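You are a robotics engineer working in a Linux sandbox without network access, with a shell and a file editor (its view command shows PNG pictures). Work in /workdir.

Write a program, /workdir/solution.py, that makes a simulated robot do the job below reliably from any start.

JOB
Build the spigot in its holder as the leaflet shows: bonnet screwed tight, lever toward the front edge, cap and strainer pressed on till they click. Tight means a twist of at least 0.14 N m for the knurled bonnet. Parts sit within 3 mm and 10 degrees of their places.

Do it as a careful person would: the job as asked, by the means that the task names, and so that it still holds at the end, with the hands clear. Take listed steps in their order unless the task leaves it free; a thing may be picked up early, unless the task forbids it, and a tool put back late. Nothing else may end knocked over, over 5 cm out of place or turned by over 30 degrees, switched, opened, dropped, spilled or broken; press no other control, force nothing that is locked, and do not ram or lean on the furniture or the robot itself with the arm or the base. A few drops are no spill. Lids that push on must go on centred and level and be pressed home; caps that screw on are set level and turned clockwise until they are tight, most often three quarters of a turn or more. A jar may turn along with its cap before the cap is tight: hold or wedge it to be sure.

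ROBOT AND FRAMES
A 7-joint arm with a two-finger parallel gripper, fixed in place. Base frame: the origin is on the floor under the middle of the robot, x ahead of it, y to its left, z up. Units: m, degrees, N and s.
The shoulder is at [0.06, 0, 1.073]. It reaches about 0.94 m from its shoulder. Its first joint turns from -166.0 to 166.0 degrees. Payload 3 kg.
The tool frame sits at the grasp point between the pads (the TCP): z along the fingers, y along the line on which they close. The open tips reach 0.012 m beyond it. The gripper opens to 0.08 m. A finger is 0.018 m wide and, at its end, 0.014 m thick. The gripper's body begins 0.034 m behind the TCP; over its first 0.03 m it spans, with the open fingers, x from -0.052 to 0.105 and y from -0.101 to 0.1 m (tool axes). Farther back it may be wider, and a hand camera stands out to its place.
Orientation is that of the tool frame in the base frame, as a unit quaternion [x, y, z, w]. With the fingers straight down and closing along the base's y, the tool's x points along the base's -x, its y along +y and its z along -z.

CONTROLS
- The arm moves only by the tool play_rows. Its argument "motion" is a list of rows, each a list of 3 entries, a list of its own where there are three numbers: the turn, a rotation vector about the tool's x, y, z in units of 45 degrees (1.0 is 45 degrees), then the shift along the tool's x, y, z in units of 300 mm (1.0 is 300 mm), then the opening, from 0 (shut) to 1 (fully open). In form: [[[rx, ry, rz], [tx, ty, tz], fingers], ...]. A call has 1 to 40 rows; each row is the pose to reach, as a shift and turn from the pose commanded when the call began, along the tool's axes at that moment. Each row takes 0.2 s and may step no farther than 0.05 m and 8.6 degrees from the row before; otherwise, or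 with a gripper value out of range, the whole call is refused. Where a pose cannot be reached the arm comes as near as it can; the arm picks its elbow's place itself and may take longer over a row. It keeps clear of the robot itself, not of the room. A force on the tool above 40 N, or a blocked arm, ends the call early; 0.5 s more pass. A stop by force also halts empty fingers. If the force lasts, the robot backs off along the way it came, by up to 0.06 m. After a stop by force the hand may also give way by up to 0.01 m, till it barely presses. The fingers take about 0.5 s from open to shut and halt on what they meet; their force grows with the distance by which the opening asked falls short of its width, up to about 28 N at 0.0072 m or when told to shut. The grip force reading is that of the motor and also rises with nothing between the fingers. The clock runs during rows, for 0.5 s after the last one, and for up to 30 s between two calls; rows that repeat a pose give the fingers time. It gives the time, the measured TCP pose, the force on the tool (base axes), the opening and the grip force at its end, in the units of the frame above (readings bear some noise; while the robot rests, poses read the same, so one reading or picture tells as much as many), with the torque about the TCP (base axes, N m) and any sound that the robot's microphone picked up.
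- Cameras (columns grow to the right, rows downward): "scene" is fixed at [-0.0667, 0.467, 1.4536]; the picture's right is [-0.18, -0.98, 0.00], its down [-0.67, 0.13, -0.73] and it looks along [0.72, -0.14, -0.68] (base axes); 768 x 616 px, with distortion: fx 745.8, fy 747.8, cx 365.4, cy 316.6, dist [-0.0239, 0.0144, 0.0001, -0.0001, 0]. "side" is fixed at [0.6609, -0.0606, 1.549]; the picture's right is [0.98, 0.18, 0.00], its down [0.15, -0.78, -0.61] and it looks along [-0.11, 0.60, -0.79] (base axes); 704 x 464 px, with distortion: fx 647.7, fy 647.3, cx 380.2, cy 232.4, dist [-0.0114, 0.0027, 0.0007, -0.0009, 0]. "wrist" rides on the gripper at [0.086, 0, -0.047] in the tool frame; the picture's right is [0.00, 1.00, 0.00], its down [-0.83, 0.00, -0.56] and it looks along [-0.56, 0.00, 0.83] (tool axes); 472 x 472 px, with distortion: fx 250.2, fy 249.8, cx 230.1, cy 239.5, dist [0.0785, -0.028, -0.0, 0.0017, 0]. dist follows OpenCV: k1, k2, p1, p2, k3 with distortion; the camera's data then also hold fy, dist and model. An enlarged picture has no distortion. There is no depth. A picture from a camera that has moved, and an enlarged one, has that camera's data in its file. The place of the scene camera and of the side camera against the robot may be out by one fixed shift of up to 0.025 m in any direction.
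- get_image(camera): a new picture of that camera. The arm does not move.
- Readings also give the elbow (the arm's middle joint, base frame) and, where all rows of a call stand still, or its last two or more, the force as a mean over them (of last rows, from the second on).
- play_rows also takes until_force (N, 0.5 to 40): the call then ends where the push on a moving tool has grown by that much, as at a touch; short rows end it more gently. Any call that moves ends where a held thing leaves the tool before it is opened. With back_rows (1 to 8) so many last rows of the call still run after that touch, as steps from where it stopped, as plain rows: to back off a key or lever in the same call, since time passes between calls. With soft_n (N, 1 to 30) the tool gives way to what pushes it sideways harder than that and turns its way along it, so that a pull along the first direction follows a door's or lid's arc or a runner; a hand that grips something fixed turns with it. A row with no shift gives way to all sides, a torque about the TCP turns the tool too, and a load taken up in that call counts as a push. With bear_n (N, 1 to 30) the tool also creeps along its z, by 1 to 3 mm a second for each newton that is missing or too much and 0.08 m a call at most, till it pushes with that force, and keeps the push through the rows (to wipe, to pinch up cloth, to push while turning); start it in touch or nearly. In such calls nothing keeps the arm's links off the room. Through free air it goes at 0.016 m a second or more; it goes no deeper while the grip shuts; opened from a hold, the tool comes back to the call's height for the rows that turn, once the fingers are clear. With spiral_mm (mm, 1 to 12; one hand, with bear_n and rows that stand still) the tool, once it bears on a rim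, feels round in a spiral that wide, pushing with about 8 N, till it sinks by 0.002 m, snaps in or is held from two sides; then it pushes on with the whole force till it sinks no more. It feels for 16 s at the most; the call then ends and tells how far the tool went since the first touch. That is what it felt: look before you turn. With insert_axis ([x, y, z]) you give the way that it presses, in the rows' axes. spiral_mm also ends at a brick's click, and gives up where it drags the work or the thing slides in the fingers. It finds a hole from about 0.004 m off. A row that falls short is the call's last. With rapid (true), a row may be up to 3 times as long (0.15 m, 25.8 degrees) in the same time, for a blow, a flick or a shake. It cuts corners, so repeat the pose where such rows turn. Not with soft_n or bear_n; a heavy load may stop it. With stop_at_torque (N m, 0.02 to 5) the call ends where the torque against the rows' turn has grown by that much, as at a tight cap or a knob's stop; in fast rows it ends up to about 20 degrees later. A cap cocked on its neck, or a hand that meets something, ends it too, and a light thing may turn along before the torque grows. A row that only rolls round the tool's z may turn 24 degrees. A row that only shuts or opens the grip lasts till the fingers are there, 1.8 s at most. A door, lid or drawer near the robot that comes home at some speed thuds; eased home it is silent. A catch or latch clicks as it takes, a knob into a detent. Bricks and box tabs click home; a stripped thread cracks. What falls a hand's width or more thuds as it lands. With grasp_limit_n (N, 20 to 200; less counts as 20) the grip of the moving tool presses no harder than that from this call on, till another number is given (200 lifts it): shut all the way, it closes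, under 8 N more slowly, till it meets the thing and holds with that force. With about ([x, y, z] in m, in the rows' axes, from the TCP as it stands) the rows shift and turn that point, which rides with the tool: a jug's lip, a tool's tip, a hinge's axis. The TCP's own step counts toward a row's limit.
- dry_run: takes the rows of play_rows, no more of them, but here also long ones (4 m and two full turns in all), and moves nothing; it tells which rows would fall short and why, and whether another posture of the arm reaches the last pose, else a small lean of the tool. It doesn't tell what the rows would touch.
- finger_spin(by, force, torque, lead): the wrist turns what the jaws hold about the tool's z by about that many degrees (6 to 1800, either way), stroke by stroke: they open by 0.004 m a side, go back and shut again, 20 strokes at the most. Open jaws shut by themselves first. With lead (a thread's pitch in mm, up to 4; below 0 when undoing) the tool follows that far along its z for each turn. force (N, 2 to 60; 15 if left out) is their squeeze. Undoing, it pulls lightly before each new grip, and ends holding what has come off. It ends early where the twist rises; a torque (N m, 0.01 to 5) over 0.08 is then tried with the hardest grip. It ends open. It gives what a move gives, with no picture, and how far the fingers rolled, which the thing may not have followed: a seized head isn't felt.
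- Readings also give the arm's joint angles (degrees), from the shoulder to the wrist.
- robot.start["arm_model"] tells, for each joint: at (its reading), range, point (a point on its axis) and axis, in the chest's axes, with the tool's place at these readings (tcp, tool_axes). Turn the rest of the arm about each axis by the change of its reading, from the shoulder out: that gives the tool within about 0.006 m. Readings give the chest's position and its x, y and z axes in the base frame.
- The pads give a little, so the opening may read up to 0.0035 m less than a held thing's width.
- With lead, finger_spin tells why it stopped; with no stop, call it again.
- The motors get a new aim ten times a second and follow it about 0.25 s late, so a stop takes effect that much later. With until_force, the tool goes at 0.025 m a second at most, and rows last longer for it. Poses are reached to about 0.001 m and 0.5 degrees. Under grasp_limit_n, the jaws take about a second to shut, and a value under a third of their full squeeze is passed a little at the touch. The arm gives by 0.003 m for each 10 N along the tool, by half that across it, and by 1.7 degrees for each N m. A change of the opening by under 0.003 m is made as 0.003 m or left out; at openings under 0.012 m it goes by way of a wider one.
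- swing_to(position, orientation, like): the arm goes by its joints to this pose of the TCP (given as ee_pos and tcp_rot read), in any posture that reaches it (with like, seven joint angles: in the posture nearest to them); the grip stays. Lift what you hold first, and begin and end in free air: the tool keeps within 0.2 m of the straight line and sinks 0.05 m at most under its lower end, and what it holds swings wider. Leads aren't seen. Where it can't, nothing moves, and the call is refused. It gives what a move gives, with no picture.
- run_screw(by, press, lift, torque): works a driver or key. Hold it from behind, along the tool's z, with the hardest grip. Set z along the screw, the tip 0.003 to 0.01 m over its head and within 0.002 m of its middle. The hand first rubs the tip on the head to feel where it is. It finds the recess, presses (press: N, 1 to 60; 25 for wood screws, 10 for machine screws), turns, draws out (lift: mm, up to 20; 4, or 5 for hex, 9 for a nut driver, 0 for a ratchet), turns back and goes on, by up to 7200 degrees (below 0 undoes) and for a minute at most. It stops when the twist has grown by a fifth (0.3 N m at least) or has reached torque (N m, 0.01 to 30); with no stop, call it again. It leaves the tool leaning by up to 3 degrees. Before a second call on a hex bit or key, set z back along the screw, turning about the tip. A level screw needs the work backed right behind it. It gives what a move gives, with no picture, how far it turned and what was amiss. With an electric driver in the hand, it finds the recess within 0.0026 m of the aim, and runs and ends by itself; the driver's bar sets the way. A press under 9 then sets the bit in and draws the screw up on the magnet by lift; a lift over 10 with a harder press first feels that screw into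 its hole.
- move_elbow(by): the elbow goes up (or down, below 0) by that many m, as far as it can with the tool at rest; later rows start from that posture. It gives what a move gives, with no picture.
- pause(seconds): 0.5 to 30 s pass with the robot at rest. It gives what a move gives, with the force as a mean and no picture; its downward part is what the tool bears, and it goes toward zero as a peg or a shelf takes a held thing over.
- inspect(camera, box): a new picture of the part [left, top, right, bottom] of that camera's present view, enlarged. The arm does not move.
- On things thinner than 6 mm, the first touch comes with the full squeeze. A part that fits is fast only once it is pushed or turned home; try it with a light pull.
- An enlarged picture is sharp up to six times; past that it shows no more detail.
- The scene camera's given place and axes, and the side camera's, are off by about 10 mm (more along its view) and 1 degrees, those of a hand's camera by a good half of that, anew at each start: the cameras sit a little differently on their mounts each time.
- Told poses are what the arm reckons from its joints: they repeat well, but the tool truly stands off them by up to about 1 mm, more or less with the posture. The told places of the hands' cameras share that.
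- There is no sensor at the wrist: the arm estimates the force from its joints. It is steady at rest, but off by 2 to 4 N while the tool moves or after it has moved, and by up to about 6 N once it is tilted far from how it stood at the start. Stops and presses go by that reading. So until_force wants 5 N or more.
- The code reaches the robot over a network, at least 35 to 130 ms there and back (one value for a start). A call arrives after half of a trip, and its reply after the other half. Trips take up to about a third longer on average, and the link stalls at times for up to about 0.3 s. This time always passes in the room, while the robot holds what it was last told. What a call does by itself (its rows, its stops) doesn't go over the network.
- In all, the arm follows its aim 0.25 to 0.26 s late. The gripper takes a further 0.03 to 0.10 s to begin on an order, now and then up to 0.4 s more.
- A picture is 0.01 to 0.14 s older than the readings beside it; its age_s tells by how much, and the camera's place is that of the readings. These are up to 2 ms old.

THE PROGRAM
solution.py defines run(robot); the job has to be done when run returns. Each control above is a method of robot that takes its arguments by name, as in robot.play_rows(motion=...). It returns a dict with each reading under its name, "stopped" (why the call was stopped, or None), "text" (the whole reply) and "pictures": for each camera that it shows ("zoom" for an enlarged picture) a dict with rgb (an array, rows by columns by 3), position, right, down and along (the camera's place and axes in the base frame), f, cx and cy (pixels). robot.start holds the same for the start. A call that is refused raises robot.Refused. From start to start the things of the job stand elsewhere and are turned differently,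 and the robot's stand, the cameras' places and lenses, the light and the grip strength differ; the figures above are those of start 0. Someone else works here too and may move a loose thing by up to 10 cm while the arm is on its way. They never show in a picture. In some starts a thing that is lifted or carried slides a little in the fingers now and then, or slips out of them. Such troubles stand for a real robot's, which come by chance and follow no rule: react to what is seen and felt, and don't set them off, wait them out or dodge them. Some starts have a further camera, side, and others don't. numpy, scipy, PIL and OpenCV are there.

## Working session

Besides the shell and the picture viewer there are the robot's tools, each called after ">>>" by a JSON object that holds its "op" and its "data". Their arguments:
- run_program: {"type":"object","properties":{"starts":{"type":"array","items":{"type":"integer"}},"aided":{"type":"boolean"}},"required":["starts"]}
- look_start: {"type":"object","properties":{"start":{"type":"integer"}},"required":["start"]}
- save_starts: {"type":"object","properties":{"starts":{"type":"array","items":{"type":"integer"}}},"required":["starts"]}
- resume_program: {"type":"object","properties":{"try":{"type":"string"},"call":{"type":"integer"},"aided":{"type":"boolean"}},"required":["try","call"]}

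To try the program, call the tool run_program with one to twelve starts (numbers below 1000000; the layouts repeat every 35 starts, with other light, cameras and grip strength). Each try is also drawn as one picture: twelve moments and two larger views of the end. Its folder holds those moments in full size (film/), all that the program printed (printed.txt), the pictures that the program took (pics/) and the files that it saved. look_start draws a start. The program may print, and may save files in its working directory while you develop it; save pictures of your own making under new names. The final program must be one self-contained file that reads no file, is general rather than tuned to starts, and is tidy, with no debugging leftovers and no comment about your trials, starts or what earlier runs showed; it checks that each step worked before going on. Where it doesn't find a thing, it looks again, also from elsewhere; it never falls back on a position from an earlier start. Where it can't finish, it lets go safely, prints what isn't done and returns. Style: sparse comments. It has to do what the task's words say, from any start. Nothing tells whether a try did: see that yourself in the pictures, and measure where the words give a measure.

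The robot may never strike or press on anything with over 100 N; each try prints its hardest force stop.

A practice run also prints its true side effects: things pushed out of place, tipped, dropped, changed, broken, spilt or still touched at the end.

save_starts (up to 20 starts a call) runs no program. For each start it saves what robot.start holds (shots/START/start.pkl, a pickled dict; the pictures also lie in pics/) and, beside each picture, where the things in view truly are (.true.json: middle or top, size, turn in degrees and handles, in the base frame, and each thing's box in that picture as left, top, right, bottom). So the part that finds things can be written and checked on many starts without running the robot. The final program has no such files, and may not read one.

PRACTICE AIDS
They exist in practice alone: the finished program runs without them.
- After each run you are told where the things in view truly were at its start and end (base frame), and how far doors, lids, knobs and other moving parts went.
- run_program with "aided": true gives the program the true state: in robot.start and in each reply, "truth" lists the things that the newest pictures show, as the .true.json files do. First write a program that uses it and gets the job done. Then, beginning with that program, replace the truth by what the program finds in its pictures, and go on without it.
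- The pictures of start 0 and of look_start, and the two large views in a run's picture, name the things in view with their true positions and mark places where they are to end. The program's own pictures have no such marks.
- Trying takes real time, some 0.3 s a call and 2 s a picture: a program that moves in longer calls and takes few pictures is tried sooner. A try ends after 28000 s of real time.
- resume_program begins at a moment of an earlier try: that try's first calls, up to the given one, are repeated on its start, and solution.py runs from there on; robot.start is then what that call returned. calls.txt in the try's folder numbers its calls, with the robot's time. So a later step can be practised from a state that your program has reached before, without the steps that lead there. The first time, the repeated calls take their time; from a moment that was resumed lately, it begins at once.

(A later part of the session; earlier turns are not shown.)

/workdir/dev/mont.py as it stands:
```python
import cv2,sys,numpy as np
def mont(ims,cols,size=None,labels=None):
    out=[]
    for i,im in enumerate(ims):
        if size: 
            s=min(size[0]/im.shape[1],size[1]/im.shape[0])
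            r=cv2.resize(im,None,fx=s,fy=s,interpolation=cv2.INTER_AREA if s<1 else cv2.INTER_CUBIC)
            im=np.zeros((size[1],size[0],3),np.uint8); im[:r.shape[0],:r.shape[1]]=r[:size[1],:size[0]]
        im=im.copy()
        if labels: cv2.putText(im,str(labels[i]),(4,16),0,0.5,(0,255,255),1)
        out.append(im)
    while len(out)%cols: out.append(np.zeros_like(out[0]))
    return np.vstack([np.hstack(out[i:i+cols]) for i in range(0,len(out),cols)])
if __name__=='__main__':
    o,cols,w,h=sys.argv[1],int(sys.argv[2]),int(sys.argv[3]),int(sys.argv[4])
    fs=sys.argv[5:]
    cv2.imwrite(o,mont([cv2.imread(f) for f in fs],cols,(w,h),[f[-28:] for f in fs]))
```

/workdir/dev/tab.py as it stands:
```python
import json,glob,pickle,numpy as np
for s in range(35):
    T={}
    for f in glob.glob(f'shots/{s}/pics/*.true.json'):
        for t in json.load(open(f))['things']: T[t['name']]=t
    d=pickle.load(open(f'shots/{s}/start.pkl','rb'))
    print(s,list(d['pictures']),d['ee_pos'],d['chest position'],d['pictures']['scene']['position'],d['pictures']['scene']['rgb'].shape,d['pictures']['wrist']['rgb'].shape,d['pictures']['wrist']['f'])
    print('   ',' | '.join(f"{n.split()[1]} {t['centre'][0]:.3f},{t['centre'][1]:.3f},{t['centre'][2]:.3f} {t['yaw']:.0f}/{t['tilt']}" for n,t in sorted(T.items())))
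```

View /workdir/start0/pics/000_scene.png

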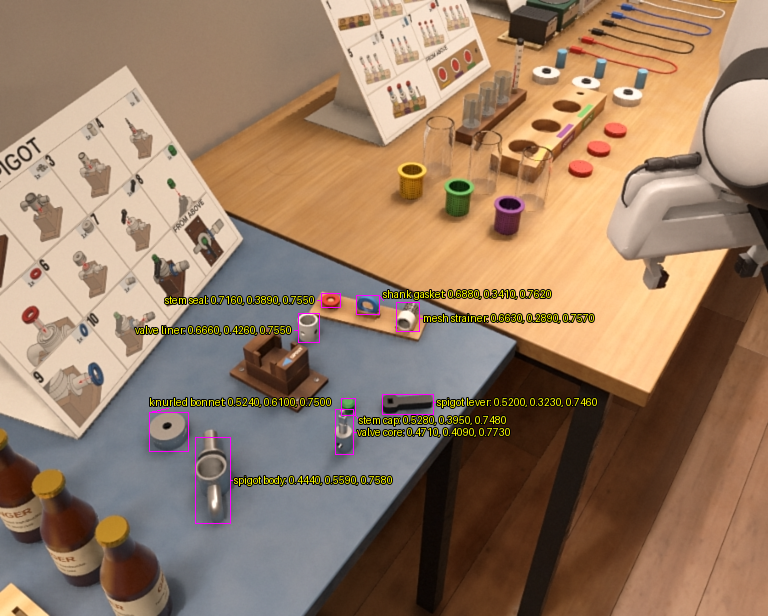

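```bash
cd /workdir; python3 dev/tab.py | cut -c1-420; ls v pics start0/pics; cat shots/0/pics/000_scene.true.json | head -60
```

```text
0 ['scene', 'wrist', 'side'] [0.4097, 0.0722, 1.0046] [0.0001, 0.0001, 1.0729] [-0.0667  0.467   1.4536] (616, 768, 3) (472, 472, 3) 250.2
    bonnet 0.524,0.610,0.750 -38/0 | strainer 0.663,0.289,0.757 136/93 | gasket 0.688,0.341,0.762 -120/90 | body 0.444,0.559,0.758 1/0 | lever 0.520,0.323,0.746 -6/0 | cap 0.528,0.395,0.748 -14/0 | seal 0.716,0.389,0.755 -30/0 | core 0.471,0.409,0.773 50/0 | liner 0.666,0.426,0.755 46/0
1 ['scene', 'wrist', 'side'] [0.387, 0.137, 1.106] [-0.0001, -0.0001, 1.073] [1.0709 0.3064 1.4381] (616, 768, 3) (472, 472, 3) 250.2
    bonnet 0.326,0.524,0.750 -165/0 | strainer 0.548,0.551,0.757 155/93 | gasket 0.555,0.608,0.762 -102/90 | body 0.653,0.496,0.758 -120/0 | lever 0.382,0.438,0.746 -75/0 | cap 0.506,0.473,0.748 111/0 | seal 0.566,0.662,0.755 -12/0 | core 0.290,0.674,0.773 54/0 | liner 0.290,0.452,0.755 67/0
2 ['scene', 'wrist', 'side'] [0.3768, 0.4143, 1.063] [-0.0001, -0.0, 1.0729] [1.0422 0.1202 1.3194] (616, 768, 3) (472, 472, 3) 250.2
    bottle 0.073,0.535,0.812 25/0 | bonnet 0.370,0.575,0.750 -139/0 | strainer 0.500,0.436,0.757 129/93 | rest 0.530,0.483,0.748 -37/0 | gasket 0.531,0.484,0.762 -127/90 | body 0.212,0.398,0.758 177/0 | leaflet 0.334,0.773,0.873 -6/0 | lever 0.439,0.286,0.746 69/0 | cap 0.522,0.362,0.748 -2/0 | seal 0.564,0.528,0.755 -37/0 | core 0.438,0.357,0.773 102/0 | liner 0.323,0.348,0.755 -68/0
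3 ['scene', 'wrist', 'side'] [0.1997, 0.3451, 1.0319] [0.0001, 0.0002, 1.073] [0.9653 0.2267 1.3738] (616, 768, 3) (472, 472, 3) 250.2
    handle -0.045,0.476,0.761 90/90 | bottle 0.123,0.685,0.812 25/0 | rest -0.045,0.475,0.749 0/0 | bonnet 0.347,0.607,0.750 176/0 | strainer 0.545,0.552,0.757 147/93 | gasket 0.560,0.607,0.762 -110/90 | body 0.257,0.546,0.758 146/0 | lever 0.423,0.487,0.746 26/0 | cap 0.546,0.422,0.748 66/0 | seal 0.578,0.659,0.755 -20/0 | core 0.545,0.731,0.773 -152/0 | liner 0.497,0.438,0.755 -149/0
4 ['scene', 'wrist', 'side'] [0.4703, -0.1007, 1.0901] [0.0, -0.0, 1.073] [0.0651 0.1986 1.3928] (616, 768, 3) (472, 472, 3) 250.2
    bonnet 0.701,0.233,0.750 -36/0 | strainer 0.853,-0.024,0.757 113/93 | gasket 0.896,0.013,0.762 -144/90 | body 0.597,0.110,0.758 135/0 | lever 0.750,-0.047,0.746 36/0 | cap 0.746,-0.137,0.748 -35/0 | seal 0.940,0.046,0.755 -54/0 | core 0.698,0.318,0.773 -46/0 | liner 0.656,0.196,0.755 -154/0
5 ['scene', 'wrist', 'side'] [0.4447, 0.0766, 1.1006] [0.0001, 0.0, 1.0729] [0.0774 0.1408 1.5289] (616, 768, 3) (472, 472, 3) 250.2
    bonnet 0.529,0.634,0.750 -94/0 | strainer 0.691,0.467,0.757 165/93 | gasket 0.688,0.524,0.762 -92/90 | body 0.395,0.411,0.758 -135/0 | lever 0.492,0.348,0.746 -33/0 | cap 0.611,0.485,0.748 35/0 | seal 0.690,0.580,0.755 -2/0 | core 0.430,0.582,0.773 110/0 | liner 0.566,0.370,0.755 -1/0
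6 ['scene', 'wrist', 'side'] [0.3955, 0.2811, 1.0442] [-0.0001, -0.0, 1.0731] [ 0.5851 -0.3296  1.3047] (616, 768, 3) (472, 472, 3) 250.2
    bottle 0.299,0.620,0.812 -45/0 | bonnet 0.511,0.547,0.750 180/0 | strainer 0.596,0.242,0.757 114/93 | rest 0.637,0.280,0.748 -52/0 | gasket 0.638,0.281,0.762 -142/90 | body 0.362,0.402,0.758 -52/0 | lever 0.462,0.265,0.746 67/0 | cap 0.498,0.209,0.748 32/0 | seal 0.681,0.315,0.755 -52/0 | core 0.699,0.431,0.773 -65/0 | liner 0.412,0.559,0.755 -122/0
7 ['scene', 'wrist', 'side'] [0.5131, 0.1531, 1.0058] [0.0, -0.0001, 1.0729] [-0.1769  0.3015  1.4952] (616, 768, 3) (472, 472, 3) 250.2
    bonnet 0.332,0.609,0.750 169/0 | strainer 0.500,0.560,0.757 159/93 | gasket 0.502,0.617,0.762 -97/90 | body 0.257,0.460,0.758 -36/0 | lever 0.434,0.410,0.746 122/0 | cap 0.560,0.479,0.748 -8/0 | seal 0.510,0.672,0.755 -7/0 | core 0.352,0.426,0.773 18/0 | liner 0.207,0.544,0.755 -84/0
8 ['scene', 'wrist', 'side'] [0.4117, -0.0056, 1.0861] [0.0001, 0.0002, 1.073] [ 0.9241 -0.0595  1.5355] (616, 768, 3) (472, 472, 3) 250.2
    bonnet 0.442,0.564,0.750 65/0 | strainer 0.663,0.506,0.757 169/93 | gasket 0.656,0.563,0.762 -88/90 | body 0.535,0.625,0.758 -64/0 | lever 0.483,0.386,0.746 9/0 | cap 0.634,0.407,0.748 14/0 | seal 0.654,0.618,0.755 2/0 | core 0.589,0.362,0.773 -44/0 | liner 0.357,0.425,0.755 -140/0
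9 ['scene', 'wrist', 'side'] [0.078, 0.4947, 1.0722] [0.0, 0.0001, 1.0729] [1.0553 0.2916 1.3147] (616, 768, 3) (472, 472, 3) 250.2
    base 0.005,0.495,0.746 0/0 | handle 0.005,0.376,0.761 90/90 | bottle 0.173,0.585,0.812 25/0 | knob -0.055,0.600,0.750 0/0 | rest 0.005,0.375,0.749 0/0 | bonnet 0.376,0.526,0.750 -28/0 | strainer 0.592,0.500,0.757 -172/93 | gasket 0.568,0.551,0.762 -69/90 | body 0.456,0.640,0.758 -64/0 | lever 0.532,0.412,0.746 74/0 | cap 0.634,0.403,0.748 29/0 | seal 0.548,0.603,0.755 21/0 | core 0.317,0.528,0.773 124/0 | liner 0
10 ['scene', 'wrist', 'side'] [0.4045, 0.3872, 1.0038] [-0.0001, 0.0003, 1.0731] [ 1.0143 -0.5976  1.7904] (616, 768, 3) (472, 472, 3) 250.2
    base 0.354,0.417,0.746 -45/0 | handle 0.269,0.333,0.761 45/90 | bottle 0.416,0.242,0.812 -70/0 | knob 0.385,0.534,0.750 -45/0 | rest 0.269,0.332,0.749 -45/0 | bonnet 0.629,0.191,0.750 -80/0 | strainer 0.758,-0.050,0.757 128/93 | gasket 0.790,-0.002,0.762 -129/90 | body 0.828,0.157,0.758 27/0 | lever 0.598,-0.034,0.746 106/0 | cap 0.633,-0.105,0.748 -65/0 | seal 0.825,0.041,0.755 -39/0 | core 0.470,0.082,0.773 90/
11 ['scene', 'wrist', 'side'] [0.2324, 0.4485, 1.0626] [-0.0, -0.0001, 1.0731] [0.8583 0.1225 1.5694] (616, 768, 3) (472, 472, 3) 250.2
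    base 0.005,0.495,0.746 0/0 | handle 0.005,0.376,0.761 90/90 | bottle 0.173,0.585,0.812 25/0 | rest 0.005,0.375,0.749 0/0 | bonnet 0.406,0.575,0.750 125/0 | strainer 0.595,0.487,0.757 -177/93 | gasket 0.574,0.540,0.762 -73/90 | body 0.401,0.335,0.758 27/0 | lever 0.664,0.417,0.746 -101/0 | cap 0.524,0.425,0.748 33/0 | seal 0.558,0.593,0.755 17/0 | core 0.440,0.663,0.773 -126/0 | liner 0.412,0.442,0.755 -95/0
12 ['scene', 'wrist', 'side'] [0.3377, 0.4461, 1.0828] [-0.0001, -0.0, 1.0731] [9.8690e-01 9.0000e-04 1.3467e+00] (616, 768, 3) (472, 472, 3) 250.2
    bottle 0.173,0.585,0.812 25/0 | bonnet 0.288,0.618,0.750 151/0 | strainer 0.650,0.426,0.757 -167/93 | rest 0.621,0.474,0.748 27/0 | gasket 0.620,0.475,0.762 -63/90 | body 0.373,0.364,0.758 88/0 | lever 0.543,0.342,0.746 -115/0 | cap 0.615,0.346,0.748 137/0 | seal 0.595,0.524,0.755 27/0 | core 0.375,0.518,0.773 94/0 | liner 0.527,0.647,0.755 34/0
13 ['scene', 'wrist', 'side'] [0.4858, 0.1193, 1.0057] [0.0001, 0.0001, 1.073] [-0.1614  0.2108  1.4091] (616, 768, 3) (472, 472, 3) 250.2
    bonnet 0.226,0.656,0.750 -86/0 | strainer 0.603,0.506,0.757 170/93 | gasket 0.595,0.563,0.762 -87/90 | body 0.314,0.473,0.758 -118/0 | lever 0.470,0.439,0.746 -135/0 | cap 0.509,0.503,0.748 -164/0 | seal 0.592,0.618,0.755 3/0 | core 0.299,0.566,0.773 113/0 | liner 0.512,0.605,0.755 -125/0
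14 ['scene', 'wrist', 'side'] [-0.1632, 0.3569, 1.0949] [-0.0, 0.0003, 1.0731] [0.7097 0.3898 1.4683] (616, 768, 3) (472, 472, 3) 250.2
    handle -0.245,0.576,0.761 90/90 | bottle -0.077,0.615,0.812 -25/0 | rest -0.245,0.575,0.749 0/0 | bonnet 0.097,0.728,0.750 -42/0 | strainer 0.385,0.696,0.757 178/93 | gasket 0.370,0.751,0.762 -79/90 | body 0.048,0.653,0.758 12/0 | lever 0.287,0.555,0.746 88/0 | cap 0.404,0.585,0.748 -18/0 | seal 0.359,0.805,0.755 11/0 | core 0.067,0.561,0.773 -139/0 | liner 0.160,0.639,0.755 -30/0
15 ['scene', 'wrist', 'side'] [0.1067, 0.4605, 1.0822] [0.0001, -0.0, 1.0733] [0.9861 0.1889 1.4731] (616, 768, 3) (472, 472, 3) 250.2
    base 0.105,0.445,0.746 0/0 | handle 0.105,0.326,0.761 90/90 | bottle 0.273,0.365,0.812 -25/0 | knob 0.045,0.550,0.750 0/0 | rest 0.105,0.325,0.749 0/0 | bonnet 0.490,0.449,0.750 81/0 | strainer 0.754,0.411,0.757 169/93 | gasket 0.747,0.468,0.762 -87/90 | body 0.636,0.550,0.758 -123/0 | lever 0.663,0.393,0.746 16/0 | cap 0.641,0.325,0.748 -22/0 | seal 0.745,0.523,0.755 3/0 | core 0.655,0.456,0.773 143/0 | liner 0.
16 ['scene', 'wrist', 'side'] [0.4789, 0.2661, 1.0661] [0.0, 0.0002, 1.073] [-0.1923  0.367   1.5091] (616, 768, 3) (472, 472, 3) 250.2
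    bonnet 0.343,0.733,0.750 99/0 | strainer 0.429,0.567,0.757 133/93 | gasket 0.457,0.617,0.762 -124/90 | body 0.172,0.660,0.758 -95/0 | lever 0.332,0.475,0.746 -164/0 | cap 0.441,0.489,0.748 -6/0 | seal 0.488,0.663,0.755 -34/0 | core 0.086,0.545,0.773 161/0 | liner 0.412,0.740,0.755 86/0
17 ['scene', 'wrist', 'side'] [0.4806, 0.069, 1.0425] [-0.0001, 0.0001, 1.073] [1.2513 0.2043 1.3243] (616, 768, 3) (472, 472, 3) 250.2
    bonnet 0.475,0.493,0.750 29/0 | strainer 0.741,0.434,0.757 161/93 | gasket 0.743,0.491,0.762 -96/90 | body 0.459,0.383,0.758 90/0 | lever 0.537,0.368,0.746 -12/0 | cap 0.697,0.351,0.748 -108/0 | seal 0.748,0.546,0.755 -6/0 | core 0.630,0.389,0.773 -40/0 | liner 0.645,0.342,0.755 144/0
18 ['scene', 'wrist', 'side'] [0.1127, 0.5032, 1.0958] [0.0001, -0.0002, 1.0731] [-0.3581  0.5596  1.3511] (616, 768, 3) (472, 472, 3) 250.2
    bottle 0.218,0.822,0.812 -20/0 | bonnet 0.284,0.576,0.750 -123/0 | strainer 0.466,0.510,0.757 125/93 | gasket 0.500,0.556,0.762 -131/90 | body 0.459,0.644,0.758 -164/0 | lever 0.226,0.530,0.746 171/0 | cap 0.334,0.329,0.748 -23/0 | seal 0.536,0.597,0.755 -41/0 | core 0.316,0.470,0.773 120/0 | liner 0.389,0.724,0.755 -69/0
19 ['scene', 'wrist', 'side'] [0.1743, 0.4628, 1.0662] [-0.0001, 0.0002, 1.0729] [0.9281 0.1826 1.3683] (616, 768, 3) (472, 472, 3) 250.2
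    handle -0.145,0.376,0.761 90/90 | bottle 0.023,0.585,0.812 25/0 | bonnet 0.267,0.631,0.750 -107/0 | strainer 0.424,0.474,0.757 156/93 | rest 0.429,0.530,0.748 -10/0 | gasket 0.430,0.530,0.762 -100/90 | body 0.241,0.420,0.758 -10/0 | lever 0.409,0.377,0.746 -29/0 | cap 0.507,0.495,0.748 16/0 | seal 0.440,0.585,0.755 -10/0 | core 0.124,0.563,0.773 -126/0 | liner 0.342,0.653,0.755 30/0
20 ['scene', 'wrist', 'side'] [0.014, 0.3731, 1.062] [0.0001, -0.0, 1.073] [0.6759 0.1153 1.6044] (616, 768, 3) (472, 472, 3) 250.2
    base -0.045,0.545,0.746 0/0 | handle -0.045,0.426,0.761 90/90 | bottle 0.123,0.635,0.812 25/0 | knob -0.105,0.650,0.750 0/0 | rest -0.045,0.425,0.749 0/0 | bonnet 0.416,0.675,0.750 -31/0 | strainer 0.566,0.585,0.757 157/93 | gasket 0.571,0.642,0.762 -99/90 | body 0.224,0.603,0.758 -131/0 | lever 0.562,0.510,0.746 -94/0 | cap 0.593,0.422,0.748 -11/0 | seal 0.580,0.696,0.755 -9/0 | core 0.387,0.386,0.773 166/0 | li
21 ['scene', 'wrist', 'side'] [0.4387, 0.2077, 1.0148] [-0.0001, 0.0001, 1.0729] [1.2949 0.0502 1.6443] (616, 768, 3) (472, 472, 3) 250.2
    bottle 0.223,0.465,0.812 -25/0 | bonnet 0.437,0.594,0.750 -67/0 | strainer 0.644,0.529,0.757 -173/93 | gasket 0.620,0.581,0.762 -70/90 | body 0.326,0.498,0.758 124/0 | lever 0.561,0.443,0.746 172/0 | cap 0.613,0.460,0.748 26/0 | seal 0.601,0.632,0.755 20/0 | core 0.518,0.417,0.773 151/0 | liner 0.706,0.582,0.755 -26/0
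22 ['scene', 'wrist', 'side'] [0.5003, -0.1228, 1.0325] [0.0001, -0.0001, 1.0733] [ 1.1586 -0.5462  1.408 ] (616, 768, 3) (472, 472, 3) 250.2
    handle 0.340,0.192,0.761 45/90 | bottle 0.607,0.221,0.812 -20/0 | bonnet 0.753,0.105,0.750 -64/0 | strainer 0.847,-0.129,0.757 114/93 | gasket 0.889,-0.090,0.762 -142/90 | body 0.677,0.010,0.758 -94/0 | lever 0.667,-0.114,0.746 -138/0 | cap 0.721,-0.213,0.748 -57/0 | seal 0.933,-0.057,0.755 -52/0 | core 0.769,-0.156,0.773 14/0 | liner 0.777,-0.299,0.755 63/0
23 ['scene', 'wrist', 'side'] [-0.0248, 0.4098, 1.0291] [-0.0002, -0.0, 1.0731] [0.7908 0.2401 1.4869] (616, 768, 3) (472, 472, 3) 250.2
    base -0.095,0.545,0.746 0/0 | handle -0.095,0.426,0.761 90/90 | bottle 0.073,0.635,0.812 25/0 | knob -0.155,0.650,0.750 0/0 | rest -0.095,0.425,0.749 0/0 | bonnet 0.246,0.578,0.750 84/0 | strainer 0.475,0.550,0.757 146/93 | gasket 0.491,0.604,0.762 -111/90 | body 0.342,0.430,0.758 -87/0 | lever 0.452,0.459,0.746 77/0 | cap 0.419,0.394,0.748 -16/0 | seal 0.511,0.656,0.755 -21/0 | core 0.307,0.516,0.773 -52/0 | lin
24 ['scene', 'wrist', 'side'] [0.43, 0.1928, 0.9994] [-0.0002, 0.0001, 1.0729] [0.9282 0.2804 1.4229] (616, 768, 3) (472, 472, 3) 250.2
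    bonnet 0.289,0.662,0.750 115/0 | strainer 0.457,0.546,0.757 -170/93 | gasket 0.430,0.597,0.762 -67/90 | body 0.219,0.372,0.758 -16/0 | lever 0.351,0.409,0.746 97/0 | cap 0.460,0.411,0.748 -179/0 | seal 0.408,0.648,0.755 23/0 | core 0.328,0.459,0.773 16/0 | liner 0.140,0.649,0.755 -122/0
25 ['scene', 'wrist', 'side'] [0.2503, 0.4556, 1.0522] [-0.0, 0.0001, 1.073] [0.8347 0.2716 1.5408] (616, 768, 3) (472, 472, 3) 250.2
    base -0.045,0.595,0.746 0/0 | handle -0.045,0.476,0.761 90/90 | bottle 0.123,0.685,0.812 25/0 | rest -0.045,0.475,0.749 0/0 | bonnet 0.308,0.659,0.750 35/0 | strainer 0.584,0.619,0.757 -176/93 | gasket 0.563,0.672,0.762 -72/90 | body 0.225,0.475,0.758 119/0 | lever 0.486,0.462,0.746 78/0 | cap 0.592,0.483,0.748 -6/0 | seal 0.546,0.725,0.755 18/0 | core 0.324,0.458,0.773 -101/0 | liner 0.373,0.415,0.755 -114/0
26 ['scene', 'wrist', 'side'] [0.3984, 0.1576, 1.0095] [0.0001, -0.0, 1.0729] [-0.0747  0.5252  1.4172] (616, 768, 3) (472, 472, 3) 250.2
    bonnet 0.488,0.568,0.750 -68/0 | strainer 0.566,0.251,0.757 110/93 | rest 0.610,0.286,0.748 -56/0 | gasket 0.611,0.286,0.762 -146/90 | body 0.591,0.468,0.758 -171/0 | lever 0.467,0.298,0.746 -3/0 | cap 0.557,0.176,0.748 -31/0 | seal 0.657,0.316,0.755 -56/0 | core 0.731,0.363,0.773 142/0 | liner 0.315,0.413,0.755 -72/0
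27 ['scene', 'wrist', 'side'] [0.4742, -0.0271, 1.0476] [-0.0, -0.0002, 1.0729] [ 0.6805 -0.249   1.5244] (616, 768, 3) (472, 472, 3) 250.2
    infuser 0.785,-0.127,0.763 -45/0 | bonnet 0.455,0.328,0.750 60/0 | strainer 0.602,0.075,0.757 131/93 | rest 0.631,0.123,0.748 -35/0 | gasket 0.632,0.124,0.762 -125/90 | body 0.671,0.307,0.758 -68/0 | lever 0.541,0.167,0.746 32/0 | cap 0.516,0.067,0.748 -61/0 | seal 0.663,0.169,0.755 -35/0 | core 0.369,0.334,0.773 -107/0 | liner 0.419,0.094,0.755 109/0
28 ['scene', 'wrist', 'side'] [0.4777, 0.2638, 1.057] [0.0, 0.0001, 1.0729] [0.8791 0.1251 1.5294] (616, 768, 3) (472, 472, 3) 250.2
    bottle 0.173,0.450,0.812 0/0 | bonnet 0.435,0.524,0.750 36/0 | strainer 0.639,0.500,0.757 162/93 | gasket 0.640,0.557,0.762 -95/90 | body 0.331,0.473,0.758 -119/0 | lever 0.579,0.396,0.746 147/0 | cap 0.644,0.281,0.748 171/0 | seal 0.644,0.612,0.755 -5/0 | core 0.309,0.367,0.773 -86/0 | liner 0.476,0.640,0.755 -100/0
29 ['scene', 'wrist', 'side'] [0.3993, 0.1019, 1.0636] [-0.0, 0.0, 1.0731] [-0.2614  0.2359  1.3546] (616, 768, 3) (472, 472, 3) 250.2
    bonnet 0.274,0.522,0.750 -62/0 | strainer 0.550,0.545,0.757 168/93 | gasket 0.544,0.602,0.762 -88/90 | body 0.248,0.427,0.758 -84/0 | lever 0.397,0.443,0.746 -151/0 | cap 0.504,0.417,0.748 -49/0 | seal 0.543,0.657,0.755 2/0 | core 0.332,0.613,0.773 -148/0 | liner 0.404,0.643,0.755 153/0
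30 ['scene', 'wrist', 'side'] [0.3579, 0.3274, 1.1003] [-0.0001, -0.0001, 1.073] [1.046  0.0966 1.4427] (616, 768, 3) (472, 472, 3) 250.2
    handle 0.055,0.326,0.761 90/90 | bottle 0.223,0.535,0.812 25/0 | bonnet 0.430,0.470,0.750 -30/0 | strainer 0.685,0.392,0.757 157/93 | gasket 0.689,0.449,0.762 -100/90 | body 0.431,0.364,0.758 165/0 | lever 0.579,0.329,0.746 -128/0 | cap 0.652,0.308,0.748 -171/0 | seal 0.699,0.503,0.755 -10/0 | core 0.590,0.564,0.773 87/0 | liner 0.698,0.271,0.755 91/0
31 ['scene', 'wrist', 'side'] [0.3875, 0.0658, 1.0719] [-0.0001, 0.0001, 1.0731] [ 0.853  -0.0172  1.4633] (616, 768, 3) (472, 472, 3) 250.2
    bonnet 0.425,0.710,0.750 -56/0 | strainer 0.514,0.609,0.757 167/93 | gasket 0.509,0.666,0.762 -90/90 | body 0.215,0.610,0.758 107/0 | lever 0.440,0.444,0.746 -167/0 | cap 0.485,0.431,0.748 -6/0 | seal 0.509,0.721,0.755 0/0 | core 0.370,0.424,0.773 -69/0 | liner 0.331,0.501,0.755 132/0
32 ['scene', 'wrist', 'side'] [0.3869, 0.1369, 1.0685] [-0.0002, -0.0001, 1.0731] [0.9279 0.1387 1.5044] (616, 768, 3) (472, 472, 3) 250.2
    bonnet 0.474,0.723,0.750 164/0 | strainer 0.643,0.547,0.757 169/93 | gasket 0.636,0.604,0.762 -88/90 | body 0.371,0.580,0.758 73/0 | lever 0.565,0.552,0.746 12/0 | cap 0.500,0.456,0.748 -17/0 | seal 0.633,0.659,0.755 2/0 | core 0.253,0.536,0.773 -176/0 | liner 0.680,0.428,0.755 153/0
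33 ['scene', 'wrist', 'side'] [0.424, 0.23, 1.0996] [-0.0001, 0.0001, 1.073] [-0.238   0.2448  1.4017] (616, 768, 3) (472, 472, 3) 250.2
    bonnet 0.280,0.602,0.750 -153/0 | strainer 0.529,0.619,0.757 -174/93 | gasket 0.506,0.671,0.762 -71/90 | body 0.171,0.697,0.758 -116/0 | lever 0.392,0.465,0.746 53/0 | cap 0.545,0.492,0.748 -5/0 | seal 0.487,0.723,0.755 19/0 | core 0.209,0.503,0.773 -46/0 | liner 0.503,0.545,0.755 129/0
34 ['scene', 'wrist', 'side'] [0.1325, 0.3581, 1.1058] [-0.0, -0.0002, 1.073] [0.7721 0.1328 1.5658] (616, 768, 3) (472, 472, 3) 250.2
    base 0.055,0.495,0.746 0/0 | handle 0.055,0.376,0.761 90/90 | bottle 0.223,0.585,0.812 25/0 | rest 0.055,0.375,0.749 0/0 | bonnet 0.466,0.565,0.750 17/0 | strainer 0.720,0.449,0.757 -172/93 | gasket 0.695,0.501,0.762 -68/90 | body 0.416,0.401,0.758 18/0 | lever 0.439,0.476,0.746 59/0 | cap 0.598,0.356,0.748 -65/0 | seal 0.675,0.552,0.755 22/0 | core 0.408,0.554,0.773 -14/0 | liner 0.606,0.471,0.755 120/0
pics:

start0/pics:
000_scene.json
000_scene.png
000_side.json
000_side.png
000_wrist.json
000_wrist.png

v:
m1.png
m2.png
{"time_s": 0.0, "things": [{"name": "spigot body", "centre": [0.444, 0.559, 0.758], "size": [0.1, 0.034, 0.036], "yaw": 1.0, "tilt": 0, "foot_top_z": [0.74, 0.776], "box": [195, 437, 230, 523]}, {"name": "valve liner", "centre": [0.666, 0.426, 0.755], "size": [0.026, 0.026, 0.03], "yaw": 46.0, "tilt": 0, "foot_top_z": [0.74, 0.77], "box": [298, 313, 319, 342]}, {"name": "valve core", "centre": [0.471, 0.409, 0.773], "size": [0.02, 0.02, 0.066], "yaw": 50.0, "tilt": 0, "foot_top_z": [0.74, 0.806], "box": [335, 409, 353, 454]}, {"name": "stem seal", "centre": [0.716, 0.389, 0.755], "size": [0.026, 0.026, 0.005], "yaw": -30.0, "tilt": 0, "foot_top_z": [0.753, 0.758], "box": [321, 293, 340, 307]},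 {"name": "spigot lever", "centre": [0.52, 0.323, 0.746], "size": [0.02, 0.062, 0.012], "yaw": -6.0, "tilt": 0, "foot_top_z": [0.74, 0.752], "box": [382, 394, 433, 414]}, {"name": "shank gasket", "centre": [0.688, 0.341, 0.762], "size": [0.032, 0.032, 0.006], "yaw": -120.0, "tilt": 90, "foot_top_z": [0.745, 0.779], "box": [356, 295, 379, 314]}, {"name": "knurled bonnet", "centre": [0.524, 0.61, 0.75], "size": [0.042, 0.042, 0.02], "yaw": -38.0, "tilt": 0, "foot_top_z": [0.74, 0.76], "box": [149, 412, 188, 451]}, {"name": "stem cap", "centre": [0.528, 0.395, 0.748], "size": [0.017, 0.017, 0.015], "yaw": -14.0, "tilt": 0, "foot_top_z": [0.74, 0.755], "box": [341, 398, 355, 415]}, {"name": "mesh strainer", "centre": [0.663, 0.289, 0.757], "size": [0.023, 0.023, 0.04], "yaw": 136.0, "tilt": 93, "foot_top_z": [0.745, 0.77], "box": [396, 302, 419, 331]}]}
```

```bash
cd /workdir; python3 -c "
import pickle
d=pickle.load(open('shots/0/start.pkl','rb'))
for k,v in d.items():
    if k=='pictures':
        for c,p in v.items(): print(c,{a:(b if a!='rgb' else b.shape) for a,b in p.items()})
    elif k=='text': print('text',v[:300])
    else: print(k,v)
L=pickle.load(open('runs/008_start0/log.pkl','rb'))['log']
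print(L[3]['r']); print({a:b for a,b in L[2]['pic'].items() if a!='rgb'})
"; cat runs/008_start0/calls.txt | head -8 | cut -c1-250; ls runs/008_start0
```

```text
stopped None
text time_s: 0.0
ee_pos: [0.4097, 0.0722, 1.0046]
tcp_rot: [0.0, 1.0, 0.0, 0.0]
wrist_force: [0.0, 0.0, 0.0]
moment: [0.0, 0.0, 0.0]
opening: 0.08
grasp_force: 0.1
joint angles: [11.7, -28.9, -0.1, 158.0, -0.1, 50.9, 11.7]
elbow: [-0.0189, -0.017, 1.3891]
chest position: [0.0001, 0.0001, 1.0729]
chest ax
time_s 0.0
ee_pos [0.4097, 0.0722, 1.0046]
tcp_rot [0.0, 1.0, 0.0, 0.0]
wrist_force [0.0, 0.0, 0.0]
moment [0.0, 0.0, 0.0]
opening 0.08
grasp_force 0.1
joint angles [11.7, -28.9, -0.1, 158.0, -0.1, 50.9, 11.7]
elbow [-0.0189, -0.017, 1.3891]
chest position [0.0001, 0.0001, 1.0729]
chest axes [[1.0, 0.0, 0.0], [0.0, 1.0, 0.0], [0.0, 0.0, 1.0]]
scene {'position': array([-0.0667,  0.467 ,  1.4536]), 'right': array([-0.1847, -0.9828,  0.    ]), 'down': array([-0.6677,  0.1255, -0.7338]), 'along': array([ 0.7211, -0.1355, -0.6794]), 'f': 745.8, 'cx': 365.4, 'cy': 316.6, 'fy': 747.8, 'dist': array([-0.0239,  0.0144,  0.0001, -0.0001,  0.    ]), 'model': 'radial', 'age_s': 0.033, 'rgb': (616, 768, 3)}
wrist {'position': array([0.324 , 0.0713, 1.0509]), 'right': array([-0.002,  1.   ,  0.002]), 'down': array([8.267e-01, 5.000e-04, 5.627e-01]), 'along': array([ 0.5627,  0.0028, -0.8267]), 'f': 250.2, 'cx': 230.1, 'cy': 239.5, 'fy': 249.8, 'dist': array([ 0.0785, -0.028 , -0.    ,  0.0017,  0.    ]), 'model': 'radial', 'age_s': 0.028, 'rgb': (472, 472, 3)}
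side {'position': array([ 0.6609, -0.0606,  1.549 ]), 'right': array([0.9828, 0.1846, 0.    ]), 'down': array([ 0.1459, -0.7766, -0.6128]), 'along': array([-0.1131,  0.6023, -0.7902]), 'f': 647.7, 'cx': 380.2, 'cy': 232.4, 'fy': 647.3, 'dist': array([-0.0114,  0.0027,  0.0007, -0.0009,  0.    ]), 'model': 'radial', 'age_s': 0.029, 'rgb': (464, 704, 3)}
arm_model {'at': [11.74, -28.92, -0.12, 157.99, -0.06, 50.95, 11.67], 'range': [[-164.0, 164.0], [-99.0, 99.0], [-164.0, 164.0], [6.0, 174.0], [-164.0, 164.0], [-33.0, 179.0], [-209.0, 119.0]], 'point': [[0.06, 0.0, 0.0], [0.06, 0.0, 0.0], [-0.0896, -0.0311, 0.2766], [-0.0189, -0.0166, 0.3165], [0.324, 0.0542, 0.1385], [0.324, 0.0542, 0.1385], [0.4102, 0.0721, 0.0315]], 'axis': [[0.0, 0.0, 1.0], [-0.2035, 0.9791, 0.0], [-0.4735, -0.0984, 0.8753], [-0.2017, 0.9794, 0.001], [0.7603, 0.1573, -0.6302], [-0.2024, 0.9793, 0.0002], [-0.0003, 0.0001, -1.0]], 'slides': [False, False, False, False, False, False, False], 'tcp': [0.4101, 0.0721, -0.0685], 'tool_axes': [[-1.0, -0.0001, 0.0003], [-0.0001, 1.0, 0.0001], [-0.0003, 0.0001, -1.0]]}
{'stopped': None, 'text': "time_s: 4.6\nee_pos: [0.5008, 0.3989, 0.8602]\ntcp_rot: [-0.079, 0.92, -0.381, 0.034]\nwrist_force: [-1.0, 0.6, -1.1]\nmoment: [-0.04, -0.13, -0.02]\nopening: 0.08\ngrasp_force: 0.0\njoint angles: [48.9, 41.9, 4.0, 90.0, -34.2, 84.2, 57.7]\nelbow: [0.2339, 0.2089, 1.2532]\njoints allow a turn about the tool's z of: [110.0, -280.0]\nchest position: [0.0001, 0.0001, 1.0729]\nchest axes: [[1.0, 0.0001, 0.0], [-0.0001, 1.0, 0.0], [0.0, 0.0, 1.0]]", 'time_s': 4.6, 'ee_pos': [0.5008, 0.3989, 0.8602], 'tcp_rot': [-0.079, 0.92, -0.381, 0.034], 'wrist_force': [-1.0, 0.6, -1.1], 'moment': [-0.04, -0.13, -0.02], 'opening': 0.08, 'grasp_force': 0.0, 'joint angles': [48.9, 41.9, 4.0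, 90.0, -34.2, 84.2, 57.7], 'elbow': [0.2339, 0.2089, 1.2532], "joints allow a turn about the tool's z of": [110.0, -280.0], 'chest position': [0.0001, 0.0001, 1.0729], 'chest axes': [[1.0, 0.0001, 0.0], [-0.0001, 1.0, 0.0], [0.0, 0.0, 1.0]], 'truth': [{'name': 'spigot body', 'centre': [0.444, 0.559, 0.758], 'size': [0.1, 0.034, 0.036], 'yaw': 1.0, 'tilt': 0, 'foot_top_z': [0.74, 0.776]}, {'name': 'valve liner', 'centre': [0.666, 0.426, 0.755], 'size': [0.026, 0.026, 0.03], 'yaw': 46.0, 'tilt': 0, 'foot_top_z': [0.74, 0.77]}, {'name': 'valve core', 'centre': [0.471, 0.409, 0.773], 'size': [0.02, 0.02, 0.066], 'yaw': 50.0, 'tilt': 0, 'foot_top_z': [0.74, 0.806]}, {'name': 'stem seal', 'centre': [0.716, 0.389, 0.755], 'size': [0.026, 0.026, 0.005], 'yaw': -30.0, 'tilt': 0, 'foot_top_z': [0.753, 0.758]}, {'name': 'spigot lever', 'centre': [0.52, 0.323, 0.746], 'size': [0.02, 0.062, 0.012], 'yaw': -6.0, 'tilt': 0, 'foot_top_z': [0.74, 0.752]}, {'name': 'shank gasket', 'centre': [0.688, 0.341, 0.762], 'size': [0.032, 0.032, 0.006], 'yaw': -120.0, 'tilt': 90, 'foot_top_z': [0.745, 0.779]}, {'name': 'knurled bonnet', 'centre': [0.524, 0.61, 0.75], 'size': [0.042, 0.042, 0.02], 'yaw': -38.0, 'tilt': 0, 'foot_top_z': [0.74, 0.76]}, {'name': 'stem cap', 'centre': [0.528, 0.395, 0.748], 'size': [0.017, 0.017, 0.015], 'yaw': -14.0, 'tilt': 0, 'foot_top_z': [0.74, 0.755]}, {'name': 'mesh strainer', 'centre': [0.663, 0.289, 0.757], 'size': [0.023, 0.023, 0.04], 'yaw': 136.0, 'tilt': 93, 'foot_top_z': [0.745, 0.77]}, {'name': 'parts rest', 'centre': [0.688, 0.34, 0.748], 'size': [0.048, 0.16, 0.016], 'yaw': -30.0, 'tilt': 0, 'foot_top_z': [0.74, 0.756]}, {'name': 'gift bottle', 'centre': [0.31, 0.631, 0.812], 'size': [0.052, 0.051, 0.145], 'yaw': -70.0, 'tilt': 0, 'foot_top_z': [0.74,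 0.885]}, {'name': 'gift bottle', 'centre': [0.37, 0.691, 0.812], 'size': [0.052, 0.051, 0.145], 'yaw': -45.0, 'tilt': 0, 'foot_top_z': [0.74, 0.885]}, {'name': 'gift bottle', 'centre': [0.43, 0.751, 0.812], 'size': [0.052, 0.051, 0.145], 'yaw': -20.0, 'tilt': 0, 'foot_top_z': [0.74, 0.885]}, {'name': 'spigot leaflet', 'centre': [0.768, 0.691, 0.873], 'size': [0.42, 0.193, 0.265], 'yaw': -31.0, 'tilt': 0, 'foot_top_z': [0.74, 1.005]}]}
{'position': array([0.4098, 0.4165, 0.8929]), 'right': array([-0.1204,  0.6982, -0.7056]), 'down': array([0.7444, 0.5339, 0.4012]), 'along': array([ 0.6569, -0.4769, -0.584 ]), 'f': 262.2, 'cx': 232.2, 'cy': 239.2, 'age_s': 0.038}
1 2.1 s play_rows
2 2.2 s inspect
3 2.2 s inspect
4 4.6 s play_rows
5 4.7 s inspect
6 4.7 s inspect
7 4.8 s inspect
8 6.8 s play_rows
calls.txt
film
film.png
log.pkl
pics
printed.txt
solution.py
```

```bash
cd /workdir; python3 dev/mont.py v/m1.png 4 480 385 shots/{1,2,4,10,14,18,22,27,3,9,16,21}/pics/000_scene.png
```

```text
(no output)
```

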